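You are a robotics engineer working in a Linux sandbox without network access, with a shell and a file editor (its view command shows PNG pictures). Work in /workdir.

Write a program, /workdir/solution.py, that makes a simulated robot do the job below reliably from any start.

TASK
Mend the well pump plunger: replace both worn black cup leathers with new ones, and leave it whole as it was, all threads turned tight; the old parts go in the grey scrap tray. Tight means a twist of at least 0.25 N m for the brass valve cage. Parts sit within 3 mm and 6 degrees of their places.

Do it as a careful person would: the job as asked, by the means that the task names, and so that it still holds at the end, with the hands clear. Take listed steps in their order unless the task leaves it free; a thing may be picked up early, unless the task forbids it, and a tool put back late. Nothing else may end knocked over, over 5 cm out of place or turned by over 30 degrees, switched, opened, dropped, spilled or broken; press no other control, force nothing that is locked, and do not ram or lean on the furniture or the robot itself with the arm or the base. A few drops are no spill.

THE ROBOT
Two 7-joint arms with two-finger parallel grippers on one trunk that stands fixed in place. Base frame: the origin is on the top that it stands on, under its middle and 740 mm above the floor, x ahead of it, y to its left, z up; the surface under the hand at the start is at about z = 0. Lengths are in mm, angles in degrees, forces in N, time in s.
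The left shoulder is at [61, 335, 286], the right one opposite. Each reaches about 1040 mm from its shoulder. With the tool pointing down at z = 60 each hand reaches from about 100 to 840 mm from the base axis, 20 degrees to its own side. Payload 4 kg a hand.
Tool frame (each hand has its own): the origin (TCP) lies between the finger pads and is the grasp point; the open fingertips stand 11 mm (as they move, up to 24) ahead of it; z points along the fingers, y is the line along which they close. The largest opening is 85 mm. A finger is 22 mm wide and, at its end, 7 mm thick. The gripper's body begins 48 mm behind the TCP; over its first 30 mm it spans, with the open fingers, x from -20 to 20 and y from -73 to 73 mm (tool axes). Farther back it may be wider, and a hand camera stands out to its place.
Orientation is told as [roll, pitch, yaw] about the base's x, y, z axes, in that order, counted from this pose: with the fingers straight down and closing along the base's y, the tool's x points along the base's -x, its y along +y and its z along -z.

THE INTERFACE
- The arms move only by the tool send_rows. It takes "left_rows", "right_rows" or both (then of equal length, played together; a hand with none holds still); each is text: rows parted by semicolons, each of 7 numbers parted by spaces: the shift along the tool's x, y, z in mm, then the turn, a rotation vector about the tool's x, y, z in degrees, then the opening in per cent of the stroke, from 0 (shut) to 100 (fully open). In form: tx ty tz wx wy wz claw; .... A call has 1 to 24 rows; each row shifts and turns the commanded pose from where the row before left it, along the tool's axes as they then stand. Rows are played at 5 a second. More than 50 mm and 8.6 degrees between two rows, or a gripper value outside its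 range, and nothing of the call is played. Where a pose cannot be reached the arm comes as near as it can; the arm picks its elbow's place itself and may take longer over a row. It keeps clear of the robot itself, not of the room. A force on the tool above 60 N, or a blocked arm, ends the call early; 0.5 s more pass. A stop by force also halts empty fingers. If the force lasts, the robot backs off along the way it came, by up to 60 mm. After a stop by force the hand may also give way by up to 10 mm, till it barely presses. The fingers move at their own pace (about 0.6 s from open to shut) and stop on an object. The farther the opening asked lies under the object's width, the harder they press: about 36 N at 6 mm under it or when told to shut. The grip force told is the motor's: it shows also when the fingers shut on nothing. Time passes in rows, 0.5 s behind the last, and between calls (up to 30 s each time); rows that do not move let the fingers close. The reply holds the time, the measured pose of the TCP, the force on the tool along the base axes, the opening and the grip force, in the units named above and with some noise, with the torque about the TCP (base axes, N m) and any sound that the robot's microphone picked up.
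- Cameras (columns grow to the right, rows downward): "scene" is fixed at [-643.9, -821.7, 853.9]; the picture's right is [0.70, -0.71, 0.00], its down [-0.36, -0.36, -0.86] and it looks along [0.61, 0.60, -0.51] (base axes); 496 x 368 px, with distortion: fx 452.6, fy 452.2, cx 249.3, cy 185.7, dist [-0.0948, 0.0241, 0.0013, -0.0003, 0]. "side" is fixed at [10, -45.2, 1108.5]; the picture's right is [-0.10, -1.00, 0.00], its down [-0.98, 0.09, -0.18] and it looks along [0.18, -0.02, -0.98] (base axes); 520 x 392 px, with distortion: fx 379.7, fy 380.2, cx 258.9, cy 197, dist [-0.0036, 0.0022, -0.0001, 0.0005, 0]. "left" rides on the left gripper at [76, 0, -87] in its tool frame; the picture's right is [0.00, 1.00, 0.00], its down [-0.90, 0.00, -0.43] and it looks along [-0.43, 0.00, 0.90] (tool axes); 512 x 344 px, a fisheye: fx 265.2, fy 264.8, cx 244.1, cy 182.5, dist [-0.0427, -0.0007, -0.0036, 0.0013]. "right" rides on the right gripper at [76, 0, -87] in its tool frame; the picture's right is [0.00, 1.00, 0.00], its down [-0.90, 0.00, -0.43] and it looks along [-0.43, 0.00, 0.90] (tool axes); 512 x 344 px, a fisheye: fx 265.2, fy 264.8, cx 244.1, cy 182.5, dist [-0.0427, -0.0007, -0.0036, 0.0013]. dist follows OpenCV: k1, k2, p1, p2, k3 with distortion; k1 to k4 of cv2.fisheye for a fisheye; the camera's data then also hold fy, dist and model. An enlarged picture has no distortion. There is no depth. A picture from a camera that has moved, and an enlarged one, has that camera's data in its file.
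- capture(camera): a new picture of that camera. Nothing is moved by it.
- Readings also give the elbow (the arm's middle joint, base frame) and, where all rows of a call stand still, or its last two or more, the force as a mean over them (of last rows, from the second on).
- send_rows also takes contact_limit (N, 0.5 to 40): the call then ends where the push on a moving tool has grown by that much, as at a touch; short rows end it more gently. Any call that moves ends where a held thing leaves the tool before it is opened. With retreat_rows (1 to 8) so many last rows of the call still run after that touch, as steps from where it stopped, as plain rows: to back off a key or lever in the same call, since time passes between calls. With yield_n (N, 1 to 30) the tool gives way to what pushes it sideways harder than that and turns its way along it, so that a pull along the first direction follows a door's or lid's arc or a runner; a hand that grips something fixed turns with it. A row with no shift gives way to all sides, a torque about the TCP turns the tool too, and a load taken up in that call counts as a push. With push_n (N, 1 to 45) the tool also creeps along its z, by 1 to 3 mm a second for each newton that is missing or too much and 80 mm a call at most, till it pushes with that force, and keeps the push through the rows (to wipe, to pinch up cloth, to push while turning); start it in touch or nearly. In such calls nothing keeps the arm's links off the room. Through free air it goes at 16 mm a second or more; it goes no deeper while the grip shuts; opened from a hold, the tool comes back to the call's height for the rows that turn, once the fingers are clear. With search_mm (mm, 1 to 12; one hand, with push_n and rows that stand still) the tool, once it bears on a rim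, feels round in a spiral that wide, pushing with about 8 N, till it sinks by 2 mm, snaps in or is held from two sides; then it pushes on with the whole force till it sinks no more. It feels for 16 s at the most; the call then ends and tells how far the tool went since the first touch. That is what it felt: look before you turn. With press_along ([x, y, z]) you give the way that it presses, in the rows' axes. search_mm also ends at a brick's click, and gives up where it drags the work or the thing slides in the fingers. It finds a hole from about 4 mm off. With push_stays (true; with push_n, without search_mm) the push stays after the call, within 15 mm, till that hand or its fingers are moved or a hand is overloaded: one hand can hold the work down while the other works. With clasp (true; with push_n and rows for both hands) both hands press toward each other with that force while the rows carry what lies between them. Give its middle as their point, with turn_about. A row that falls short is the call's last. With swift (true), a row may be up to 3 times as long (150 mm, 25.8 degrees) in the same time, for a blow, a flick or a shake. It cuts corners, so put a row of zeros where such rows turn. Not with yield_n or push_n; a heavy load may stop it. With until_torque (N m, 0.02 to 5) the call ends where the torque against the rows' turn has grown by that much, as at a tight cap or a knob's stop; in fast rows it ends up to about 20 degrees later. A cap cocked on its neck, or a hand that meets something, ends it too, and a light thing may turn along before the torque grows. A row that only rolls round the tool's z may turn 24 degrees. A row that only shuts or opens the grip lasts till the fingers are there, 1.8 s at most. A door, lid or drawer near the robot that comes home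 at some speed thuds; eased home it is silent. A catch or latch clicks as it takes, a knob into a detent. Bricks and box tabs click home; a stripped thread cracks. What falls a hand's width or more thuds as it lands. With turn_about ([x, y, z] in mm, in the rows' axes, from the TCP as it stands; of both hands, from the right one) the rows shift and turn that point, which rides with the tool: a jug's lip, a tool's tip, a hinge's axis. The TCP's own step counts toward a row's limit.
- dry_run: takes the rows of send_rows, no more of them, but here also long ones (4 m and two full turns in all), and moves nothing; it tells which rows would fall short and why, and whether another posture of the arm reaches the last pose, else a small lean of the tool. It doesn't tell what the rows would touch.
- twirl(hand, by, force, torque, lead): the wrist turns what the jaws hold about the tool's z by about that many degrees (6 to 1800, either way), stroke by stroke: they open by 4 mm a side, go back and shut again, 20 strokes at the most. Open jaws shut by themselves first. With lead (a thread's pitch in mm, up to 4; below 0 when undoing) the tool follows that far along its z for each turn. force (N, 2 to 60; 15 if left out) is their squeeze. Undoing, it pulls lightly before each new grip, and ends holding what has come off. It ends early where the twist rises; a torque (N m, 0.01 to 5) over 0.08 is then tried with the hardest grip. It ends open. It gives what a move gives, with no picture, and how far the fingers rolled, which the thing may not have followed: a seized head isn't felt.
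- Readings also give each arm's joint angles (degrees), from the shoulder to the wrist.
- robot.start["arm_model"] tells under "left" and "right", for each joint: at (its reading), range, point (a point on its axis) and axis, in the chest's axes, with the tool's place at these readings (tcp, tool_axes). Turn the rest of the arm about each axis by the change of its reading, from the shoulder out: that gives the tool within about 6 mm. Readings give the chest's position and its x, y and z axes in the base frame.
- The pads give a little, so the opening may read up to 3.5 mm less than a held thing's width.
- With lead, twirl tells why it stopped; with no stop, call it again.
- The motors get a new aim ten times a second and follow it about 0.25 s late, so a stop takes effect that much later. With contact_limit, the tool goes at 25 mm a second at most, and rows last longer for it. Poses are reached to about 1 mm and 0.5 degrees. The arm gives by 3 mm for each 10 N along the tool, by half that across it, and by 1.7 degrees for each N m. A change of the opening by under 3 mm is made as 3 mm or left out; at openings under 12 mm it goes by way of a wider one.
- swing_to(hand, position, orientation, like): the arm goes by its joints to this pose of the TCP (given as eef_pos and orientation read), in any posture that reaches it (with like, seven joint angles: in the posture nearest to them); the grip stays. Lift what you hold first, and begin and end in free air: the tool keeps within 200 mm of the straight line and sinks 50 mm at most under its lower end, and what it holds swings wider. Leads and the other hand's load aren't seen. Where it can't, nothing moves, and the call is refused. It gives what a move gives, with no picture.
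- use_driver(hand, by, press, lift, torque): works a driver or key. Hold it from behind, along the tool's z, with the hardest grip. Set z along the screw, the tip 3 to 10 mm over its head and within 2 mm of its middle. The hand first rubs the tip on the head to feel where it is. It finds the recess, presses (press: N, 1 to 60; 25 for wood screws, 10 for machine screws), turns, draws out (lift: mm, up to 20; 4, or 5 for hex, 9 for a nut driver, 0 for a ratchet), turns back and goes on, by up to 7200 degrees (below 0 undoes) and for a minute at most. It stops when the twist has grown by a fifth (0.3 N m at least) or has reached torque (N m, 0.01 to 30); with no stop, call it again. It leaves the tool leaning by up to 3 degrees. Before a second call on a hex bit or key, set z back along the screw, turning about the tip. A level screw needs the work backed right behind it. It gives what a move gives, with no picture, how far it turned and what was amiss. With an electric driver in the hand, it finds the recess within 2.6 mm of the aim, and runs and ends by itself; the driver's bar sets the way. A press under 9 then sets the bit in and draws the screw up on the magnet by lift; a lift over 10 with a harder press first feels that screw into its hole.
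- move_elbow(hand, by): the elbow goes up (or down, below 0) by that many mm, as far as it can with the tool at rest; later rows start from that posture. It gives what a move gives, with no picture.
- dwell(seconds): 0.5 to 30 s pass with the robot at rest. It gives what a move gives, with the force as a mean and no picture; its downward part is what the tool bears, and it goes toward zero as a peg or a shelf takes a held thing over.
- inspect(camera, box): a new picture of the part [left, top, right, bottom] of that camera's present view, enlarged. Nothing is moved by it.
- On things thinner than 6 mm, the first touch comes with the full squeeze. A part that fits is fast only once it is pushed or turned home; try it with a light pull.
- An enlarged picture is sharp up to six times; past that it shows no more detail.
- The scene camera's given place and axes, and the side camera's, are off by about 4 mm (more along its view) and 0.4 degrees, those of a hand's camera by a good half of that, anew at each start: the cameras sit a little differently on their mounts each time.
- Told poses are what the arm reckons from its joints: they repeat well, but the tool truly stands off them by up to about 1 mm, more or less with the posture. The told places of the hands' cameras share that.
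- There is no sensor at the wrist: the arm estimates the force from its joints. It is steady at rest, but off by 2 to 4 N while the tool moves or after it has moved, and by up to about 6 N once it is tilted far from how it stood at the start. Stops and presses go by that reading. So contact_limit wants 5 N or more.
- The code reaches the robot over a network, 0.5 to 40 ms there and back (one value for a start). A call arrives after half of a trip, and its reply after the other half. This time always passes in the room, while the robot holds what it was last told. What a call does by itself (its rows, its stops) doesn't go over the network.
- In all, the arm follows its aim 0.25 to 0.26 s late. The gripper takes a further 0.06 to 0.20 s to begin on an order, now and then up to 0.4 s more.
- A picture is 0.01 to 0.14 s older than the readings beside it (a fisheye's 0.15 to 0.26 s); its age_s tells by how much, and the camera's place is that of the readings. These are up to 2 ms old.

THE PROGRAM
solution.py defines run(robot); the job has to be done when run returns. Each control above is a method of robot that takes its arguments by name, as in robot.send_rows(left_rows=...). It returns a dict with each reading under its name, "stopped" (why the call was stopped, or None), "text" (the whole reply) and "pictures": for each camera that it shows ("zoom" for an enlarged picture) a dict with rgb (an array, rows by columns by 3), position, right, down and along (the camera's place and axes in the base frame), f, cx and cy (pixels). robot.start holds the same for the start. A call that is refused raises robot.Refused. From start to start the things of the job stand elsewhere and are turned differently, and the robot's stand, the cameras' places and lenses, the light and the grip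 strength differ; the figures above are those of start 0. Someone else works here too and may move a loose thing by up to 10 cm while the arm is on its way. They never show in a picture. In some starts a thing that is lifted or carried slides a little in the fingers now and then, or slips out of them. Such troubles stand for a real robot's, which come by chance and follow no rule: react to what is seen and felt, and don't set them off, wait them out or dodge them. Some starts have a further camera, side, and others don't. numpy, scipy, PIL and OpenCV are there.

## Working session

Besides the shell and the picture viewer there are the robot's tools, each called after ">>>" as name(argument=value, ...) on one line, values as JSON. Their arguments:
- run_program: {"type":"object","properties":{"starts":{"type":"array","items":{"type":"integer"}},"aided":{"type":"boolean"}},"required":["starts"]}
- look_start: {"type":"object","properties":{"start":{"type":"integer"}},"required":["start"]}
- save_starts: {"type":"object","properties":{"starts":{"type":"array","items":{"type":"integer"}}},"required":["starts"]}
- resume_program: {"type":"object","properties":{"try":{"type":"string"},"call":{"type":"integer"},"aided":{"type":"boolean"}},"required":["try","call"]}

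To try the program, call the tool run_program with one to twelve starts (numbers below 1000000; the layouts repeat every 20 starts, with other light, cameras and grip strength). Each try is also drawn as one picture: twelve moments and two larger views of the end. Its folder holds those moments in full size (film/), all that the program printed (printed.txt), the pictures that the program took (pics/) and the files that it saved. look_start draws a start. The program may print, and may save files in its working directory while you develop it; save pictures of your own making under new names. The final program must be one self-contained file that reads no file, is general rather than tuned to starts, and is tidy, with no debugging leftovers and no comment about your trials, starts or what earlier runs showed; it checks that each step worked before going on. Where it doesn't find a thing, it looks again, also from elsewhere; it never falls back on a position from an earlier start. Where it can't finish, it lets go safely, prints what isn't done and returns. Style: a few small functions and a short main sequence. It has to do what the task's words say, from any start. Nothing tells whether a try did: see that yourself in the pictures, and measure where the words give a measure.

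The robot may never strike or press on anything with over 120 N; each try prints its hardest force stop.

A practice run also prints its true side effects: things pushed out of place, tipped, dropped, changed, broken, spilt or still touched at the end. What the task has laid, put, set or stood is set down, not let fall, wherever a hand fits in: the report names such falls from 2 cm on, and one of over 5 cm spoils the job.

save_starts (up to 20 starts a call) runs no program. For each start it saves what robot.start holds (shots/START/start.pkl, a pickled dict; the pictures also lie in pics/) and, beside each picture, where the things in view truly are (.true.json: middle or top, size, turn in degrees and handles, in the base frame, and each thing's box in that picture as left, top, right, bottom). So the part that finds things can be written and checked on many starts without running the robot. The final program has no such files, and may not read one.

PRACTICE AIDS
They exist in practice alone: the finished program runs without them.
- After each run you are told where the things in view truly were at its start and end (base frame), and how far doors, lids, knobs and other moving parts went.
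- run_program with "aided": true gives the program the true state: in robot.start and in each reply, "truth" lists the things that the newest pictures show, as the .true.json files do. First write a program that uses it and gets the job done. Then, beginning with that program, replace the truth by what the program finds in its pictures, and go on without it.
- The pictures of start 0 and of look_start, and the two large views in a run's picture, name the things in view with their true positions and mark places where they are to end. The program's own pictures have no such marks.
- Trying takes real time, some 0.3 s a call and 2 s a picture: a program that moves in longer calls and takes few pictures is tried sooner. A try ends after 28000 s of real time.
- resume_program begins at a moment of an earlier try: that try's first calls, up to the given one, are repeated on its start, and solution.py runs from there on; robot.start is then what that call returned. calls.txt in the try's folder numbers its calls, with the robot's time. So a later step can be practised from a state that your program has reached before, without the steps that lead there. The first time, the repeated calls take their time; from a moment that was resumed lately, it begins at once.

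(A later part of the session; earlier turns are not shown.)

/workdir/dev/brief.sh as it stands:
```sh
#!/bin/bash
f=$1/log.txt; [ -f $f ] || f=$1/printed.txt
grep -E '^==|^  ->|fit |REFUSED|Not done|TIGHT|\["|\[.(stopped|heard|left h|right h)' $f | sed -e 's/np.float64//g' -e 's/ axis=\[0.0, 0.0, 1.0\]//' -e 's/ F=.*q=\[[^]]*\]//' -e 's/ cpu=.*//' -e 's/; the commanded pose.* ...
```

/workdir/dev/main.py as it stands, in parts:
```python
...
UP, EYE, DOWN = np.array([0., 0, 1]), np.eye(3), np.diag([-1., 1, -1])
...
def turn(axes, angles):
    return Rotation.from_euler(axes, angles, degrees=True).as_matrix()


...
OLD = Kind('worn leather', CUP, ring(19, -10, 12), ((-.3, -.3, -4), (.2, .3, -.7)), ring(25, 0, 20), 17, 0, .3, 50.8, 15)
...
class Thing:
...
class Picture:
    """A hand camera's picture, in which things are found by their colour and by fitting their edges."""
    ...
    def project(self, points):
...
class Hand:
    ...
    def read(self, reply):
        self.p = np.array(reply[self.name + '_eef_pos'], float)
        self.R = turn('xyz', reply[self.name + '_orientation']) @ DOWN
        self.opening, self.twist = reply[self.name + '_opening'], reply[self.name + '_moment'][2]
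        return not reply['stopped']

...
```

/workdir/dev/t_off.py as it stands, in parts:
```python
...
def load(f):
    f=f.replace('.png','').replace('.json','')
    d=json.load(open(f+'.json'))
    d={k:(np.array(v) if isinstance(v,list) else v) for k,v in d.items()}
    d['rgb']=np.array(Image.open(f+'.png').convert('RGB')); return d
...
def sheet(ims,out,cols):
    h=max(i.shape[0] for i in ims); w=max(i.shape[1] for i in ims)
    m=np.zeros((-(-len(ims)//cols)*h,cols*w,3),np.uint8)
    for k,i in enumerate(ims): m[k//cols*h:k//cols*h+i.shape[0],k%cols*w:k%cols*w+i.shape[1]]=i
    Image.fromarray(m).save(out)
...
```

```bash
cd /workdir && grep -E "^==|  -> (take|put|set_down|grasp|calib|look_in)|stopped|out of reach|heard" runs/011_start36/printed.txt | sed -e 's/np.float64//g' -e 's/ F=.*q=\[[^]]*\]//' -e 's/; the commanded pose.*//' | cut -c1-170 | grep -v "find scrap" | awk '{k=$0; gsub(/[0-9.-]+/,"",k); if(k!=p) print; p=k}' | head -90; grep -E "tighten|release_cage" runs/011_start36/printed.txt | grep -v -E "_tighten2|inspect|grip_cage" | tail -30 | sed -e 's/ q=\[[^]]*\]//' | cut -c1-200
```

```text
== find vise
  -> calibrate ([309.8, -99.87], [-4.24, 2.03, 7.56], [0.12, 0.03, 5.02])
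== find new leather
  -> calibrate ([309.62, -99.71], [-1.46, 0.56, -0.04], [0.13, 0.01, 4.75])
== move valve cage
  -> grasp ('left', 60, 0)
  -> take True
  -> look_in_hand ((-0.8), [-1.87, -0.0, 8.53])
  -> set_down True
  -> put True
== move worn leather
  -> grasp ('right', 270, 0)
  -> take True
  -> look_in_hand (0, [0.0, 0.0, 6.0])
  -> set_down True
  -> put True
== move spacer
  -> grasp ('right', 270, 0)
  -> take True
  -> look_in_hand ((0.3), [0.47, -0.19, 13.94])
  -> set_down True
  -> put True
== move worn leather
  -> grasp ('right', 195, 0)
  -> take True
  -> look_in_hand (0, [0.0, 0.0, 6.0])
  -> set_down True
  -> put True
== move new leather
  -> grasp ('right', 300, 0)
  -> take False
== find new leather
  -> grasp ('right', 255, 0)
  -> take True
  -> look_in_hand ((-0.2), [-1.03, 0.19, 7.31])
  -> set_down True
  -> put True
== move spacer
  -> grasp ('right', 0, 0)
  -> take True
  -> look_in_hand ((0.5), [-0.94, -0.37, 14.88])
  -> set_down True
  -> put True
== move new leather
  -> grasp ('right', 285, 0)
  -> take True
  -> look_in_hand ((0.2), [-0.66, 0.09, 1.31])
 845 r go<lower<set_down            t=917.5 p=[310.1, -99.4, 93.0] o=[-0.2, 0.5, -89.9] ["stopped in row 3 (right hand): the force on the tool changed by as much as was a
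  -> set_down True
  -> put True
== move valve cage
  -> grasp ('right', 240, 0)
  -> take True
  -> look_in_hand ((-0.3), [-0.75, 0.09, 8.25])
 865 r go<lower<set_down            t=938.3 p=[310.0, -99.4, 154.1] o=[0.0, -0.4, -90.1] ["stopped in row 3 (right hand): the force on the tool changed by as much as was 
  -> set_down True
  -> put True
 971 r roll<tighten<_tighten2       t=1125.8 p=[309.9, -99.6, 145.0] o=[0.0, -0.1, -40.5] ['stopped in row 4 (right hand): the torque grew by the amount asked
  63 l grip<release_cage<unscrew    t=86.0 p=[309.1, -99.5, 146.8] o=[-0.2, 0.1, 177.6] F=[-0.9, -0.5, -1.1] M=[0.06, -0.13, -0.07] w=44.5 
  71 l grip<release_cage<unscrew    t=97.0 p=[311.4, -99.9, 146.8] o=[0.3, 0.0, 178.9] F=[-0.1, 0.7, -1.8] M=[-0.1, -0.05, 0.02] w=44.5 
  79 l grip<release_cage<unscrew    t=107.8 p=[309.2, -99.2, 145.6] o=[-0.3, 0.0, 179.2] F=[0.3, -0.6, -4.0] M=[0.07, -0.12, -0.02] w=44.5 
  87 l grip<release_cage<unscrew    t=118.6 p=[309.3, -99.4, 146.1] o=[-0.1, 0.6, -179.4] F=[-0.4, 1.0, -1.6] M=[-0.25, -0.12, 0.1] w=44.8 
  95 l grip<release_cage<unscrew    t=128.8 p=[309.1, -100.4, 147.2] o=[-0.3, -0.1, -179.5] F=[-2.4, -1.0, -2.8] M=[-0.03, -0.43, 0.09] w=44.5 
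 103 l grip<release_cage<unscrew    t=139.5 p=[309.1, -99.3, 148.8] o=[-0.4, 0.0, -179.2] F=[-2.3, 0.7, -2.2] M=[-0.03, -0.34, 0.11] w=44.8 
 111 l grip<release_cage<unscrew    t=150.1 p=[309.3, -100.2, 149.2] o=[-0.3, 0.3, -178.0] F=[-1.3, 0.7, -2.8] M=[-0.19, -0.26, 0.03] w=43.5 
 120 l grip<release_cage<unscrew    t=161.9 p=[310.6, -99.9, 152.0] o=[0.0, 0.4, -177.5] F=[-0.7, 1.1, -1.5] M=[-0.21, -0.23, -0.11] w=44.5 
 129 l grip<release_cage<unscrew    t=173.4 p=[309.3, -99.6, 154.1] o=[-0.1, 0.1, -177.7] F=[-0.6, 1.9, -1.4] M=[-0.32, -0.05, -0.01] w=44.5 
 138 l grip<release_cage<unscrew    t=185.1 p=[308.4, -99.9, 155.9] o=[-0.2, 0.0, -177.6] F=[-2.9, 1.7, -1.4] M=[-0.27, -0.47, -0.09] w=44.5 
 147 l grip<release_cage<unscrew    t=197.1 p=[309.3, -100.4, 157.0] o=[-0.2, -0.3, -177.4] F=[-1.4, -0.4, -2.4] M=[0.03, -0.2, -0.19] w=44.5 
 878 r grip<release_cage<tighten    t=955.6 p=[309.7, -99.2, 151.8] o=[-0.1, 0.1, 148.6] F=[-0.3, 0.5, 2.4] M=[0.02, -0.1, -0.08] w=44.8 
 887 r grip<release_cage<tighten    t=974.3 p=[310.1, -99.7, 151.9] o=[-0.1, 0.0, 148.9] F=[-0.4, -0.4, 1.8] M=[0.04, -0.15, 0.02] w=44.8 
 896 r grip<release_cage<tighten    t=988.8 p=[309.9, -99.5, 151.3] o=[0.2, 0.0, 149.1] F=[-1.6, -0.5, 1.4] M=[0.11, -0.31, -0.1] w=44.8 
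 905 r grip<release_cage<tighten    t=1003.4 p=[310.2, -99.8, 150.0] o=[0.0, 0.0, 148.1] F=[-0.1, 0.1, 1.2] M=[-0.03, 0.01, -0.08] w=44.8 
 914 r grip<release_cage<tighten    t=1018.1 p=[310.1, -99.6, 149.3] o=[0.0, -0.1, 148.4] F=[-0.8, -1.1, 1.3] M=[0.2, -0.06, -0.07] w=44.8 
 923 r grip<release_cage<tighten    t=1032.9 p=[310.1, -99.8, 148.5] o=[0.0, -0.3, 148.6] F=[-0.3, 0.5, 1.7] M=[0.03, 0.06, -0.06] w=44.8 
 933 r grip<release_cage<tighten    t=1054.5 p=[309.8, -99.6, 147.5] o=[0.0, -0.2, 149.2] F=[-0.5, -0.2, 2.4] M=[0.1, -0.19, 0.04] w=44.5 
 943 r grip<release_cage<tighten    t=1074.3 p=[309.7, -99.4, 146.4] o=[0.1, -0.3, 149.1] F=[-0.7, -0.7, 2.0] M=[0.16, -0.03, -0.06] w=44.8 
 953 r grip<release_cage<tighten    t=1094.5 p=[309.9, -99.7, 145.6] o=[-0.2, -0.5, 149.2] F=[-0.7, -1.4, 1.9] M=[0.18, -0.14, -0.22] w=44.8 
 963 r grip<release_cage<tighten    t=1116.4 p=[310.1, -99.7, 144.8] o=[0.1, 0.4, 150.2] F=[-0.4, -1.0, 1.2] M=[0.2, -0.15, -0.13] w=44.8 
 976 r grip<release_cage<tighten    t=1130.4 p=[309.9, -99.7, 145.0] o=[0.0, -0.2, -42.8] F=[-0.5, -0.9, 1.0] M=[0.13, -0.04, -0.12] w=44.8 
```

```bash
cd /workdir && for s in 24 36 37; do echo "#### $s"; grep -E "fit (worn|valve|spacer|new)" runs/011_start$s/printed.txt | sed -e 's/ axis=\[0.0, 0.0, 1.0\]//' -e 's/ cpu=.*//' -e 's/^ *fit //' | awk '{print}' | python3 -c "
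import sys,re,collections
d=collections.defaultdict(list)
for l in sys.stdin:
    k=l.split(' from')[0]; z=float(re.search(r'-> \[.*?, .*?, (.*?)\]',l)[1]); d[k,round(z/10)*10].append(float(re.search(r'score=(\S+)',l)[1]))
for k in sorted(d): print(k,sorted(d[k]) if len(d[k])<14 else (len(d[k]),min(d[k]),sorted(d[k])[len(d[k])//2],max(d[k])))
"; done; dev/brief.sh runs/011_start24 | awk '/== move worn/{n++} n>=2' | grep -v "scrap tray" | grep -v "find found" | head -40
```

```text
#### 24
('new leather', 20) [0.38, 0.39, 0.63, 0.66, 0.67, 0.98, 1.0]
('spacer', 20) [0.82]
('spacer', 80) [0.69]
('spacer', 140) [0.92]
('valve cage', 60) [0.71]
('valve cage', 140) (15, 0.52, 0.7, 0.72)
('valve cage', 150) [0.7]
('valve cage', 170) [0.62]
('worn leather', 20) (42, 0.08, 0.29, 0.55)
('worn leather', 70) [0.28]
('worn leather', 90) [0.56]
('worn leather', 140) [0.22]
#### 36
('new leather', 20) (16, 0.27, 0.73, 1.01)
('new leather', 60) [0.74]
('new leather', 90) [0.87]
('new leather', 130) [0.88]
('new leather', 140) [0.8]
('spacer', 20) [0.79, 0.88]
('spacer', 80) [0.65, 0.7]
('spacer', 140) [0.83, 0.83]
('valve cage', 60) [0.7, 0.74]
('valve cage', 140) (25, 0.53, 0.64, 0.69)
('valve cage', 150) [0.53, 0.6, 0.63, 0.63, 0.64, 0.74]
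('valve cage', 170) [0.63, 0.69]
('worn leather', 20) [0.36, 0.41]
('worn leather', 60) [0.43]
('worn leather', 90) [0.52]
('worn leather', 140) [0.2, 0.21]
#### 37
('new leather', 20) [0.57, 0.6, 0.63, 0.74, 0.81]
('valve cage', 60) [0.53]
('valve cage', 140) (15, 0.46, 0.6, 0.66)
('valve cage', 150) [0.63, 0.64, 0.65]
('valve cage', 170) [0.6]
('worn leather', 20) (19, 0.32, 0.35, 0.37)
('worn leather', 90) [0.41]
('worn leather', 130) [0.42, 0.43, 0.44, 0.44, 0.45, 0.45, 0.45, 0.46, 0.47]
('worn leather', 140) [0.15]
== move worn leather
  -> grasp ('left', 15, 0)
       fit worn leather from [209.9, -0.0, 65.0] -> [210.9, 0.6, 65.7] yaw=-0.0 score=0.28 tint=[-0.05, -0.01, -1.81]
  -> take False
== find worn leather
       fit worn leather from [212.5, 7.5, 17.0] -> [211.9, 8.1, 17.0] yaw=-0.0 score=0.46 tint=[-0.04, -0.01, -1.49]
       fit worn leather from [585.0, 427.5, 17.0] -> [585.0, 427.5, 17.0] yaw=-0.0 score=0.29 tint=[0.05, 0.02, -1.46]
       fit worn leather from [22.5, 375.0, 17.0] -> [20.0, 376.2, 17.0] yaw=-0.0 score=0.29 tint=[-0.03, -0.0, -1.8]
       fit worn leather from [220.0, 532.5, 17.0] -> [220.0, 532.5, 17.0] yaw=-0.0 score=0.23 tint=[0.02, 0.04, -1.52]
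       fit worn leather from [211.9, 8.1, 17.0] -> [215.7, 7.8, 17.0] yaw=-0.0 score=0.32 tint=[-0.06, -0.02, -1.39]
  -> grasp ('left', 30, -15)
       fit worn leather from [215.7, 7.8, 17.0] -> [218.6, 5.3, 17.0] yaw=-0.0 score=0.09 tint=[-0.01, 0.08, -1.32]
  -> take False
== find worn leather
       fit worn leather from [215.0, 5.0, 17.0] -> [216.2, 6.9, 17.0] yaw=-0.0 score=0.45 tint=[-0.05, -0.0, -1.52]
       fit worn leather from [585.0, 425.0, 17.0] -> [585.0, 425.6, 17.0] yaw=-0.0 score=0.30 tint=[0.05, 0.03, -1.39]
       fit worn leather from [30.0, 385.0, 17.0] -> [28.1, 385.6, 17.0] yaw=-0.0 score=0.30 tint=[-0.03, -0.01, -1.84]
       fit worn leather from [227.5, 540.0, 17.0] -> [228.1, 541.2, 17.0] yaw=-0.0 score=0.24 tint=[0.02, 0.03, -1.49]
       fit worn leather from [216.2, 6.9, 17.0] -> [215.3, 6.9, 17.0] yaw=-0.0 score=0.32 tint=[-0.06, -0.02, -1.41]
  -> grasp ('left', 30, -15)
       fit worn leather from [215.3, 6.9, 17.0] -> [219.3, 4.6, 17.0] yaw=-0.0 score=0.09 tint=[0.0, 0.09, -1.16]
  -> take False
== find worn leather
       fit worn leather from [215.0, 5.0, 17.0] -> [215.0, 5.0, 17.0] yaw=-0.0 score=0.44 tint=[-0.04, -0.01, -1.55]
       fit worn leather from [585.0, 425.0, 17.0] -> [584.4, 425.0, 17.0] yaw=-0.0 score=0.32 tint=[0.05, 0.02, -1.32]
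       fit worn leather from [30.0, 385.0, 17.0] -> [31.2, 384.4, 17.0] yaw=-0.0 score=0.29 tint=[-0.03, -0.02, -1.84]
       fit worn leather from [227.5, 537.5, 17.0] -> [228.1, 538.1, 17.0] yaw=-0.0 score=0.24 tint=[0.02, 0.03, -1.34]
       fit worn leather from [215.0, 5.0, 17.0] -> [215.6, 13.8, 17.0] yaw=-0.0 score=0.23 tint=[-0.04, -0.02, -1.35]
       fit worn leather from [584.4, 425.0, 17.0] -> [584.3, 422.8, 17.0] yaw=-0.0 score=0.10 tint=[0.06, 0.03, -1.59]
       fit worn leather from [31.2, 384.4, 17.0] -> [25.4, 385.8, 17.0] yaw=-0.0 score=0.19 tint=[-0.04, -0.02, -1.7]
       fit worn leather from [228.1, 538.1, 17.0] -> [224.4, 548.9, 17.0] yaw=-0.0 score=0.11 tint=[0.02, 0.03, -1.78]
       fit worn leather from [205.0, -5.0, 17.0] -> [205.0, -5.6, 17.0] yaw=-0.0 score=0.49 tint=[0.0, 0.08, -1.51]
       fit worn leather from [387.5, 567.5, 17.0] -> [386.9, 567.5, 17.0] yaw=-0.0 score=0.29 tint=[0.0, 0.01, -1.53]
       fit worn leather from [142.5, 567.5, 17.0] -> [142.5, 567.5, 17.0] yaw=-0.0 score=0.29 tint=[0.01, 0.02, -1.37]
       fit worn leather from [-40.0, 390.0, 17.0] -> [-40.0, 389.4, 17.0] yaw=-0.0 score=0.28 tint=[-0.06, -0.03, -1.59]
       fit worn leather from [205.0, -5.6, 17.0] -> [202.7, -3.6, 17.0] yaw=-0.0 score=0.28 tint=[-0.03, -0.02, -1.52]
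       fit worn leather from [386.9, 567.5, 17.0] -> [386.2, 569.0, 17.0] yaw=-0.0 score=0.10 tint=[-0.03, 0.01, -1.56]
       fit worn leather from [142.5, 567.5, 17.0] -> [139.3, 571.5, 17.0] yaw=-0.0 score=0.10 tint=[-0.03, 0.01, -1.59]
       fit worn leather from [-40.0, 389.4, 17.0] -> [-46.1, 394.6, 17.0] yaw=-0.0 score=0.18 tint=[-0.04, -0.03, -1.56]
       fit worn leather from [200.0, 2.5, 17.0] -> [199.4, 3.8, 17.0] yaw=-0.0 score=0.55 tint=[0.02, 0.09, -1.42]
```

```bash
cd /workdir && cat > dev/getpics.py <<'E'
import re,glob,os
def fits(run):
    """(picture file, hand, pose, fit line) for the fits in a run's log"""
    f=run+'/log.txt' if os.path.exists(run+'/log.txt') else run+'/printed.txt'
    out=[]; pic=None; cal={}; pose={}
    for l in open(f):
        m=re.match(r' *(\d+) ([lr]) (capture|inspect) (.*)',l)
        if m:
            g=glob.glob(f'{run}/pics/{int(m[1]):03d}_*.png'); pic=(g[0] if g else None,m[2],m[4]); continue
        m=re.match(r' *(\d+) ([lr]) .* p=(\[.*?\]) o=(\[.*?\]).* w=([\d.]+)',l)
        if m: pose[m[2]]=(eval(m[3]),eval(m[4]),float(m[5])); hand=m[2]; continue
        m=re.match(r'  -> calibrate (.*)',l)
        if m: cal[hand]=eval(m[1])
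        m=re.match(r' +fit (.*) from (\[.*?\]) -> (\[.*?\]) yaw=(\S+) axis=(\[.*?\]) score=(\S+)',l)
        if m: out.append(dict(file=pic[0],hand=pic[1],where=pic[2],pose=pose[pic[1]],kind=m[1],start=eval(m[2]),top=eval(m[3]),yaw=float(m[4]),axis=eval(m[5]),score=float(m[6]),cal=cal))
    return out
E
cat > dev/t9.py <<'E'
import sys,time; sys.path.insert(0,'/workdir/dev')
from main import *
from t_off import load,truth,sheet
from getpics import fits
def picture(f):
    c=f['cal'][f['hand']]; R=turn('xyz',f['pose'][1])@DOWN
    return Picture(load(f['file']),R@np.array(c[1]),np.array(c[2])),np.array(f['pose'][0]),R
def show(pic,things,scale=1.0,gamma=0.5):
    im=cv2.resize((255*(pic.rgb/255.)**gamma).astype(np.uint8),None,fx=scale,fy=scale,interpolation=cv2.INTER_AREA if scale<1 else cv2.INTER_CUBIC)
    for t in things:
        u,v=pic.project(t.top+t.kind.edges[0]@t.axes.T)
        for p in zip((u+.5)*scale-.5,(v+.5)*scale-.5):
            if np.isfinite(p).all() and max(map(abs,p))<1e4: cv2.circle(im,(int(round(p[0]*16)),int(round(p[1]*16))),14,(0,255,0),-1,cv2.LINE_AA,4)
    return im
if __name__=='__main__':
    ims=[]
    for s in (24,36,37):
        F=[f for f in fits(f'runs/011_start{s}') if f['kind']=='worn leather' and 'find' not in f['where']][:6 if s==36 else 5 if s==24 else 5]
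        for f in F:
            print(f['file'],f['where'],f['top'],f['axis'],f['score']); pic,p,R=picture(f)
            ims.append(show(pic,[Thing(OLD,np.array(f['top']))],0.7))
    sheet(ims,'pics/a.png',4)
E
python3 dev/t9.py
```

```text
None zoom<look<take [211.1, 1.0, 90.8] [0.0, 0.0, 1.0] 0.56Traceback (most recent call last):
  File "/workdir/dev/t9.py", line 20, in <module>
    print(f['file'],f['where'],f['top'],f['axis'],f['score']); pic,p,R=picture(f)
                                                                       ~~~~~~~^^^
  File "/workdir/dev/t9.py", line 7, in picture
    return Picture(load(f['file']),R@np.array(c[1]),np.array(c[2])),np.array(f['pose'][0]),R
                   ~~~~^^^^^^^^^^^
  File "/workdir/dev/t_off.py", line 6, in load
    f=f.replace('.png','').replace('.json','')
      ^^^^^^^^^
AttributeError: 'NoneType' object has no attribute 'replace'
```

View /workdir/pics/a.png

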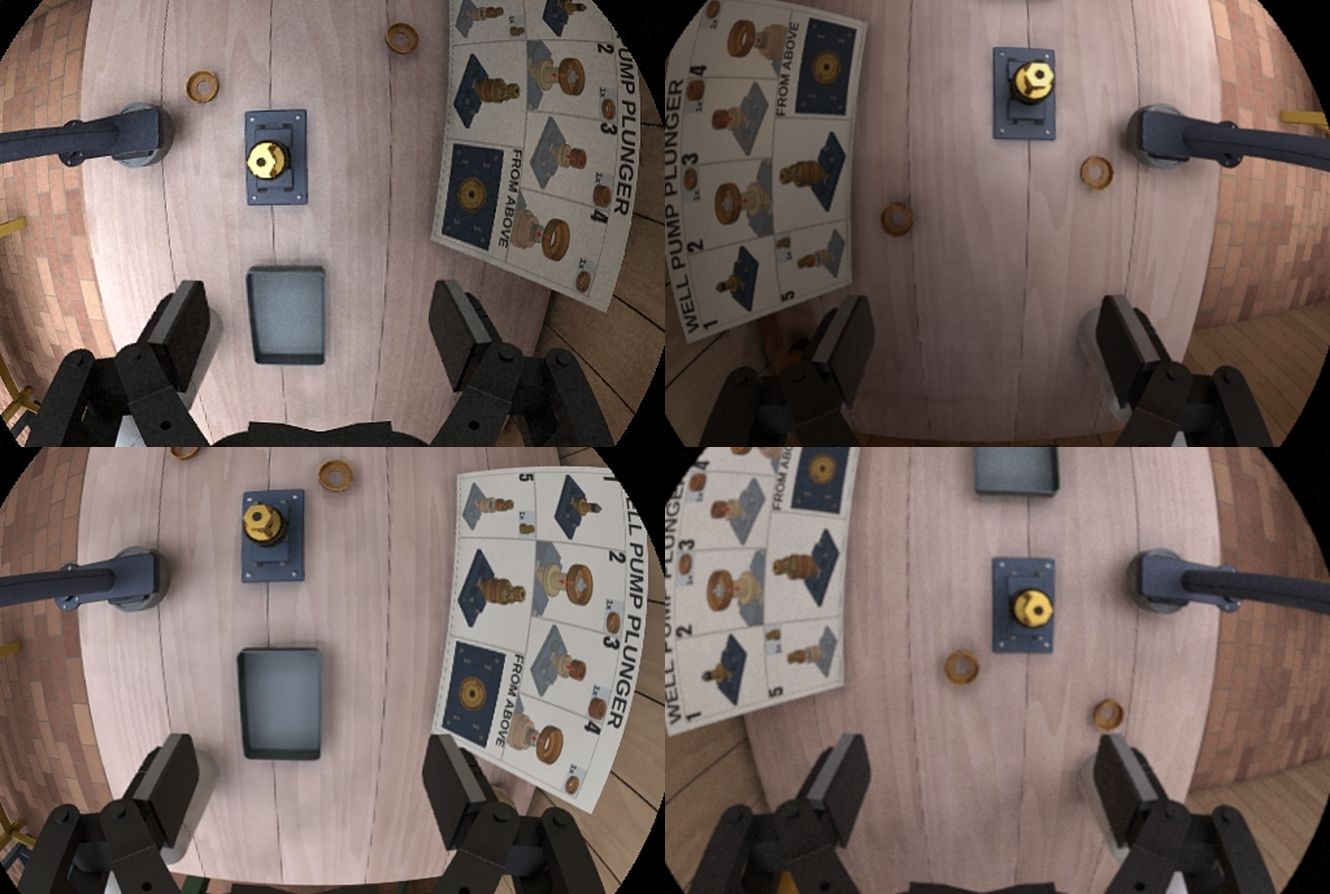

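```bash
cd /workdir && ls runs/011_start24/pics/*.png | head -20 | xargs -n1 basename | tr '\n' ' '; ls runs/011_start24/pics/*.png | wc -l; grep -E "^ *[0-9]+ [lr] (capture|inspect)" runs/011_start24/printed.txt | head -16 | awk '{printf $1" "}'; grep -cE "^ *[0-9]+ [lr] (capture|inspect)" runs/011_start24/printed.txt; for s in 36 37; do ls runs/011_start$s/pics/*.png | wc -l;  grep -cE "^ *[0-9]+ [lr] (capture|inspect)" runs/011_start$s/printed.txt; done; head -5 runs/011_start24/calls.txt | cut -c1-200
```

```text
000_left.png 000_right.png 000_scene.png 000_side.png 001_right.png 002_left.png 008_right.png 012_right.png 014_zoom.png 017_right.png 020_zoom.png 023_zoom.png 027_zoom.png 031_zoom.png 037_left.png 041_left.png 043_zoom.png 046_left.png 049_zoom.png 052_zoom.png 149
1 2 7 10 12 15 17 20 23 26 31 34 36 39 41 44 145
233
229
613
609
1 0.1 s capture
2 0.1 s capture
3 4.7 s swing_to
4 10.0 s swing_to
5 13.6 s swing_to
```

```bash
cd /workdir && python3 - <<'E'
s=open('dev/getpics.py').read()
s=s.replace("out=[]; pic=None;","files=sorted([g for g in glob.glob(run+'/pics/*.png') if not os.path.basename(g).startswith('000')],key=lambda g:int(os.path.basename(g).split('_')[0])); out=[]; pic=None;")
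s=s.replace("g=glob.glob(f'{run}/pics/{int(m[1]):03d}_*.png'); pic=(g[0] if g else None,m[2],m[4]); continue","pic=(files.pop(0),m[2],m[4]); continue")
open('dev/getpics.py','w').write(s)
E
python3 dev/t9.py
```

```text
runs/011_start24/pics/180_zoom.png zoom<look<take [211.1, 1.0, 90.8] [0.0, 0.0, 1.0] 0.56
runs/011_start24/pics/470_zoom.png zoom<look_in_hand<set_down [225.4, -209.7, 139.2] [-0.19, -0.34, 0.92] 0.22
runs/011_start24/pics/478_zoom.png zoom<look<put [222.6, -213.8, 21.0] [0.0, 0.0, 1.0] 0.36
runs/011_start24/pics/505_zoom.png zoom<look<take [210.9, 0.6, 65.7] [0.0, 0.0, 1.0] 0.28
runs/011_start24/pics/515_zoom.png zoom<look<take [218.6, 5.3, 17.0] [0.0, 0.0, 1.0] 0.09
runs/011_start36/pics/205_zoom.png zoom<look<take [309.7, -101.2, 89.9] [0.0, 0.0, 1.0] 0.52
runs/011_start36/pics/490_zoom.png zoom<look_in_hand<set_down [318.7, -315.5, 136.1] [-0.11, -0.19, 0.98] 0.21
runs/011_start36/pics/498_zoom.png zoom<look<put [319.6, -311.5, 21.0] [0.0, 0.0, 1.0] 0.36
runs/011_start36/pics/526_zoom.png zoom<look<take [308.8, -99.9, 61.9] [0.0, 0.0, 1.0] 0.43
runs/011_start36/pics/814_zoom.png zoom<look_in_hand<set_down [319.0, -387.1, 137.8] [-0.09, -0.16, 0.98] 0.2
runs/011_start36/pics/822_zoom.png zoom<look<put [320.0, -383.4, 21.0] [0.0, 0.0, 1.0] 0.41
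runs/011_start37/pics/199_zoom.png zoom<look<take [309.6, 51.5, 90.4] [0.0, 0.0, 1.0] 0.41
runs/011_start37/pics/2056_zoom.png zoom<look_in_hand<set_down [355.8, 187.4, 142.3] [0.29, -0.49, 0.83] 0.15
runs/011_start37/pics/2064_zoom.png zoom<look<put [349.1, 197.5, 17.0] [0.0, 0.0, 1.0] 0.34
runs/011_start37/pics/2069_zoom.png zoom<look<take [348.5, 197.1, 17.0] [0.0, 0.0, 1.0] 0.35
runs/011_start37/pics/2092_zoom.png zoom<look_in_hand<set_down [353.3, 185.7, 130.2] [-0.0, 0.01, 1.0] 0.43
```

View /workdir/pics/a.png

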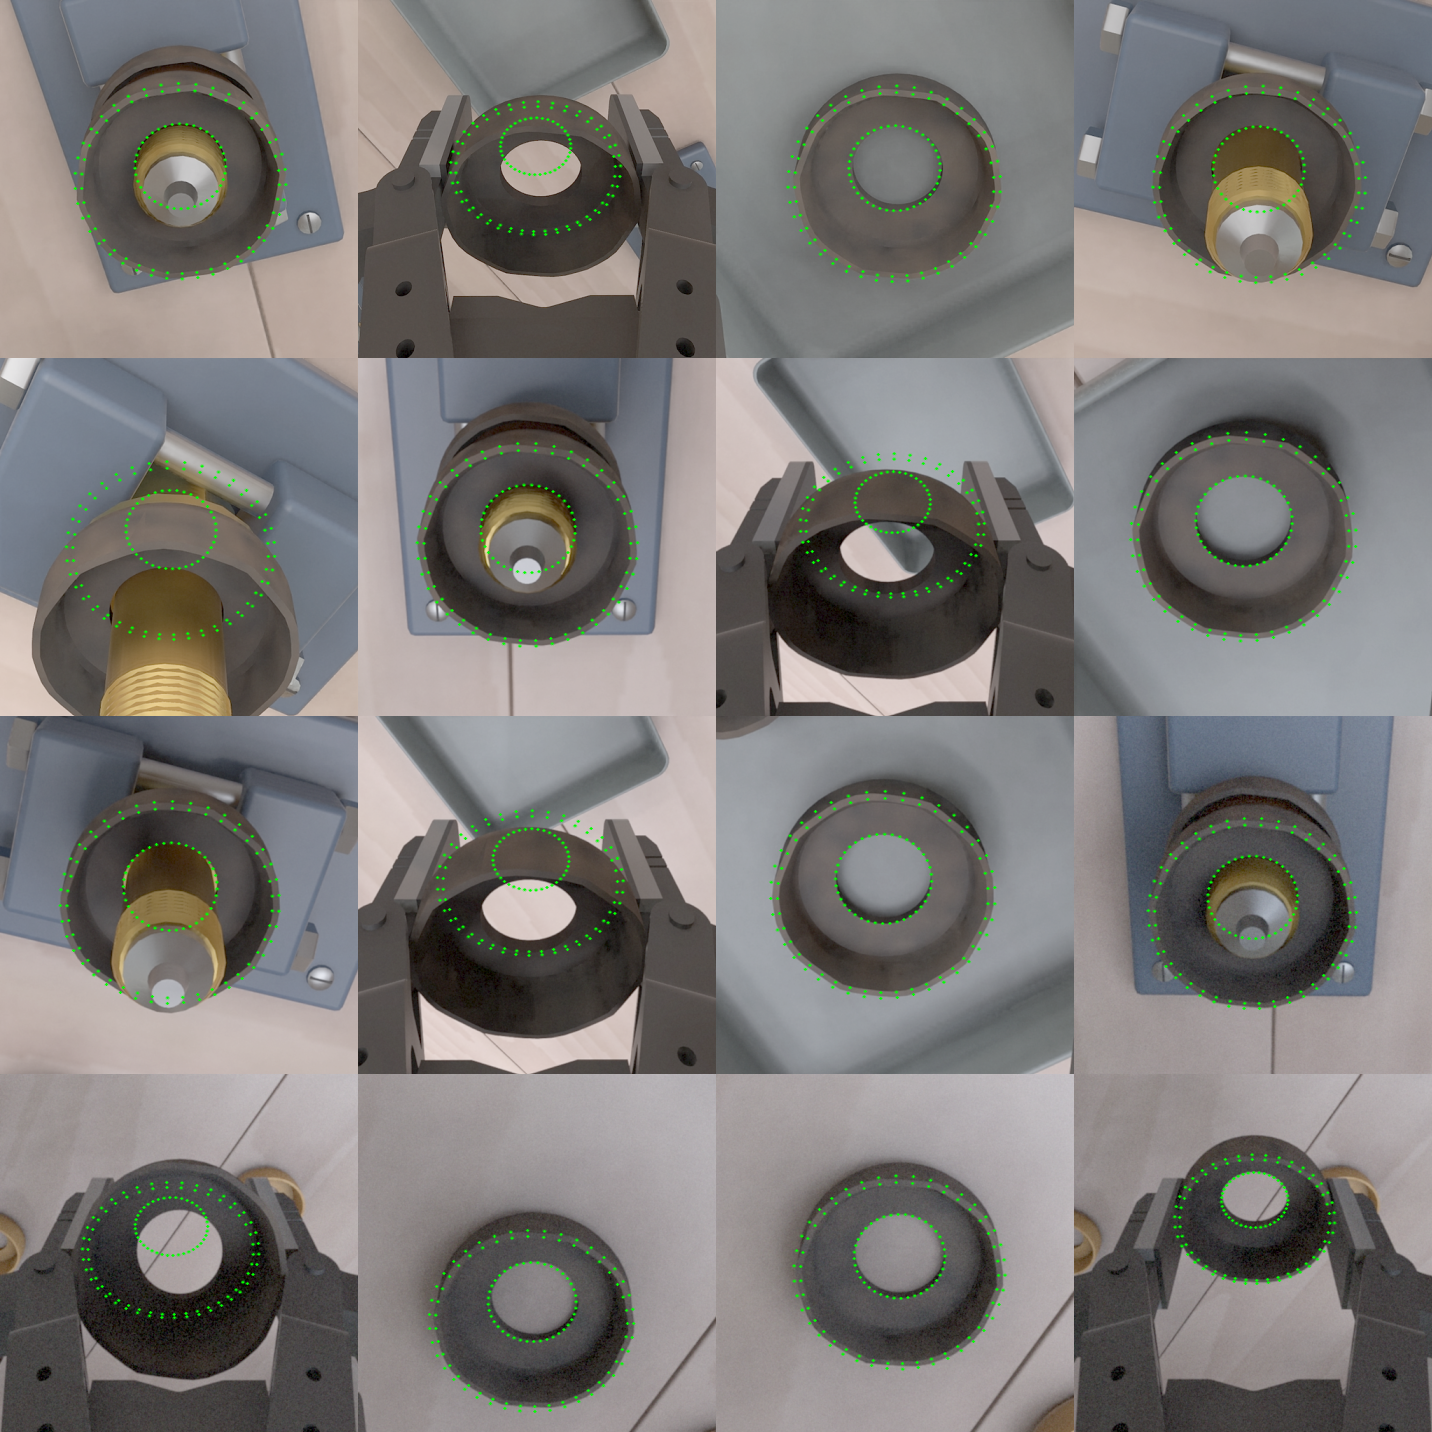

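```bash
cd /workdir && cat > dev/slide.py <<'E'
import sys,re,os,numpy as np
run=sys.argv[1]; key=sys.argv[2]
f=run+'/log.txt' if os.path.exists(run+'/log.txt') else run+'/printed.txt'
last=None;p=None
for l in open(f):
    m=re.match(r' *(\d+) ([lr]) (\S+) +t=(\S+) p=(\[.*?\]) o=(\[.*?\]).* w=([\d.]+)',l)
    if m: p=m; continue
    m=re.match(r' +TRUTH (.*?) (\[.*)',l)
    if m and key in m[1] and p:
        for c,yaw,tilt in eval(m[2]):
            d=np.array(c)-eval(p[5])
            if np.hypot(*d[:2])<15 and abs(d[2])<50:
                k=(round(d[2]/3),round(tilt/5))
                if k!=last: print(p[1],p[2],p[3],'t',p[4],p[5],p[6],'w',p[7],'rel',np.round(d),'tilt',tilt)
                last=k
E
python3 dev/slide.py runs/011_start36 worn | head -40; echo; python3 dev/slide.py runs/011_start36 "new tan" | head -20
```

```text
180 r go<rise<take t 247.3 [309.3, -101.4, 139.6] [-0.1, 0.1, -90.0] w 48.5 rel [  1.   1. -12.] tilt 0
191 r go<carry<put t 259.5 [322.4, -313.1, 139.4] [-0.1, 0.3, -120.2] w 48.5 rel [ 1.  1. -5.] tilt 0
361 r go<carry<put t 425.0 [318.5, -314.1, 138.7] [0.0, -0.1, -119.9] w 48.0 rel [ 2.  1. -4.] tilt 0
371 r go<carry<put t 434.8 [320.4, -313.2, 139.6] [-0.5, 0.0, -120.0] w 48.0 rel [1. 1. 0.] tilt 1
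396 r go<travel<find t 459.2 [319.2, -349.9, 300.5] [0.0, -0.1, -149.9] w 48.0 rel [2. 1. 2.] tilt 0
401 r go<carry<put t 464.1 [319.1, -313.2, 138.2] [0.1, -0.1, -120.0] w 48.0 rel [ 1.  2. 10.] tilt 0
421 r go<carry<put t 483.6 [317.8, -313.2, 138.7] [-0.3, -0.1, -120.0] w 47.5 rel [ 1.  1. 13.] tilt 0
421 r go<carry<put t 483.6 [317.8, -313.2, 138.7] [-0.3, -0.1, -120.0] w 47.5 rel [ 1.  1. 14.] tilt 0
435 r go<rise<travel t 496.6 [318.5, -313.7, 200.9] [0.2, 0.1, -119.7] w 47.5 rel [ 0.  2. 18.] tilt 0
451 r grip<put<move t 513.0 [318.6, -313.6, 25.4] [0.2, 0.0, -120.2] w 59.2 rel [  1.   2. -12.] tilt 0
501 r go<travel<find t 572.1 [319.9, -349.2, 300.1] [0.1, 0.0, -150.2] w 48.5 rel [ 1.  1. -5.] tilt 0
516 r go<carry<put t 586.6 [319.1, -386.6, 139.3] [-0.1, 0.0, -120.1] w 48.5 rel [ 1.  2. -4.] tilt 0
516 r go<carry<put t 586.6 [319.1, -386.6, 139.3] [-0.1, 0.0, -120.1] w 48.5 rel [ 1.  2. -5.] tilt 0
536 r go<carry<put t 605.8 [318.5, -385.1, 138.5] [-0.2, 0.0, -120.2] w 48.0 rel [0. 1. 2.] tilt 0
541 r go<travel<find t 610.8 [318.6, -349.8, 299.3] [0.0, -0.3, -149.8] w 48.0 rel [1. 1. 2.] tilt 1
546 r go<carry<put t 615.6 [319.6, -385.3, 138.8] [-0.1, 0.1, -120.3] w 48.0 rel [0. 1. 1.] tilt 0
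546 r go<carry<put t 615.6 [319.6, -385.3, 138.8] [-0.1, 0.1, -120.3] w 48.0 rel [1. 2. 2.] tilt 0
550 r go<rise<travel t 619.0 [319.5, -384.4, 199.9] [0.2, 0.1, -119.8] w 48.0 rel [0. 1. 1.] tilt 0
551 r go<travel<find t 620.4 [319.5, -350.0, 299.9] [0.0, 0.0, -150.0] w 48.0 rel [2. 1. 2.] tilt 0
551 r go<travel<find t 620.4 [319.5, -350.0, 299.9] [0.0, 0.0, -150.0] w 48.0 rel [2. 0. 1.] tilt 0
556 r go<carry<put t 625.2 [320.9, -385.1, 138.4] [0.1, -0.2, -120.1] w 48.0 rel [1. 2. 2.] tilt 0
561 r go<travel<find t 630.1 [321.2, -349.8, 299.8] [0.0, -0.1, -149.8] w 48.0 rel [2. 1. 1.] tilt 0
571 r go<travel<find t 639.8 [320.0, -349.5, 299.7] [-0.1, -0.4, -149.7] w 48.0 rel [2. 2. 7.] tilt 1
586 r go<carry<put t 654.2 [318.9, -384.8, 139.4] [0.2, -0.2, -120.1] w 47.5 rel [ 1.  2. 13.] tilt 0
616 r go<carry<put t 683.0 [318.7, -387.3, 139.1] [0.2, -0.2, -120.0] w 47.5 rel [ 1.  3. 14.] tilt 0
616 r go<carry<put t 683.0 [318.7, -387.3, 139.1] [0.2, -0.2, -120.0] w 47.5 rel [ 1.  3. 13.] tilt 0
626 r go<carry<put t 692.5 [319.9, -385.0, 138.3] [0.0, 0.1, -120.1] w 47.5 rel [ 1.  2. 14.] tilt 0
630 r go<rise<travel t 696.0 [319.7, -384.8, 200.1] [0.0, 0.1, -120.1] w 47.5 rel [ 1.  2. 13.] tilt 0
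636 r go<carry<put t 702.0 [320.7, -385.7, 138.1] [-0.1, -0.1, -120.3] w 47.5 rel [ 1.  3. 14.] tilt 0
640 r go<rise<travel t 705.4 [320.9, -385.6, 200.7] [0.3, -0.1, -120.3] w 47.5 rel [ 1.  2. 13.] tilt 0
646 r go<carry<put t 711.5 [318.6, -385.5, 138.8] [0.1, -0.1, -120.2] w 47.5 rel [ 1.  2. 14.] tilt 0
650 r go<rise<travel t 715.1 [319.0, -385.4, 200.0] [0.0, 0.0, -120.1] w 47.5 rel [ 1.  1. 13.] tilt 0
656 r go<carry<put t 721.2 [318.6, -386.2, 138.0] [0.0, -0.1, -120.4] w 47.5 rel [ 1.  2. 14.] tilt 0
660 r go<rise<travel t 724.7 [318.7, -385.4, 199.8] [-0.2, 0.0, -119.9] w 47.5 rel [ 1.  2. 13.] tilt 0
661 r go<travel<find t 726.1 [319.6, -349.9, 300.5] [-0.1, 0.2, -150.2] w 48.0 rel [ 2.  1. 18.] tilt 0
766 r grip<put<move t 826.7 [319.7, -385.5, 25.4] [-0.1, 0.0, -119.7] w 59.5 rel [  0.   2. -12.] tilt 0

793 r grip<take<move t 856.2 [214.0, 69.9, 22.7] [-0.1, 0.0, -105.5] w 50.8 rel [  0.   0. -14.] tilt 0
839 r go<carry<put t 911.4 [308.8, -100.2, 140.1] [-0.2, -0.3, -90.5] w 48.5 rel [ 0. -1. -8.] tilt 1
```

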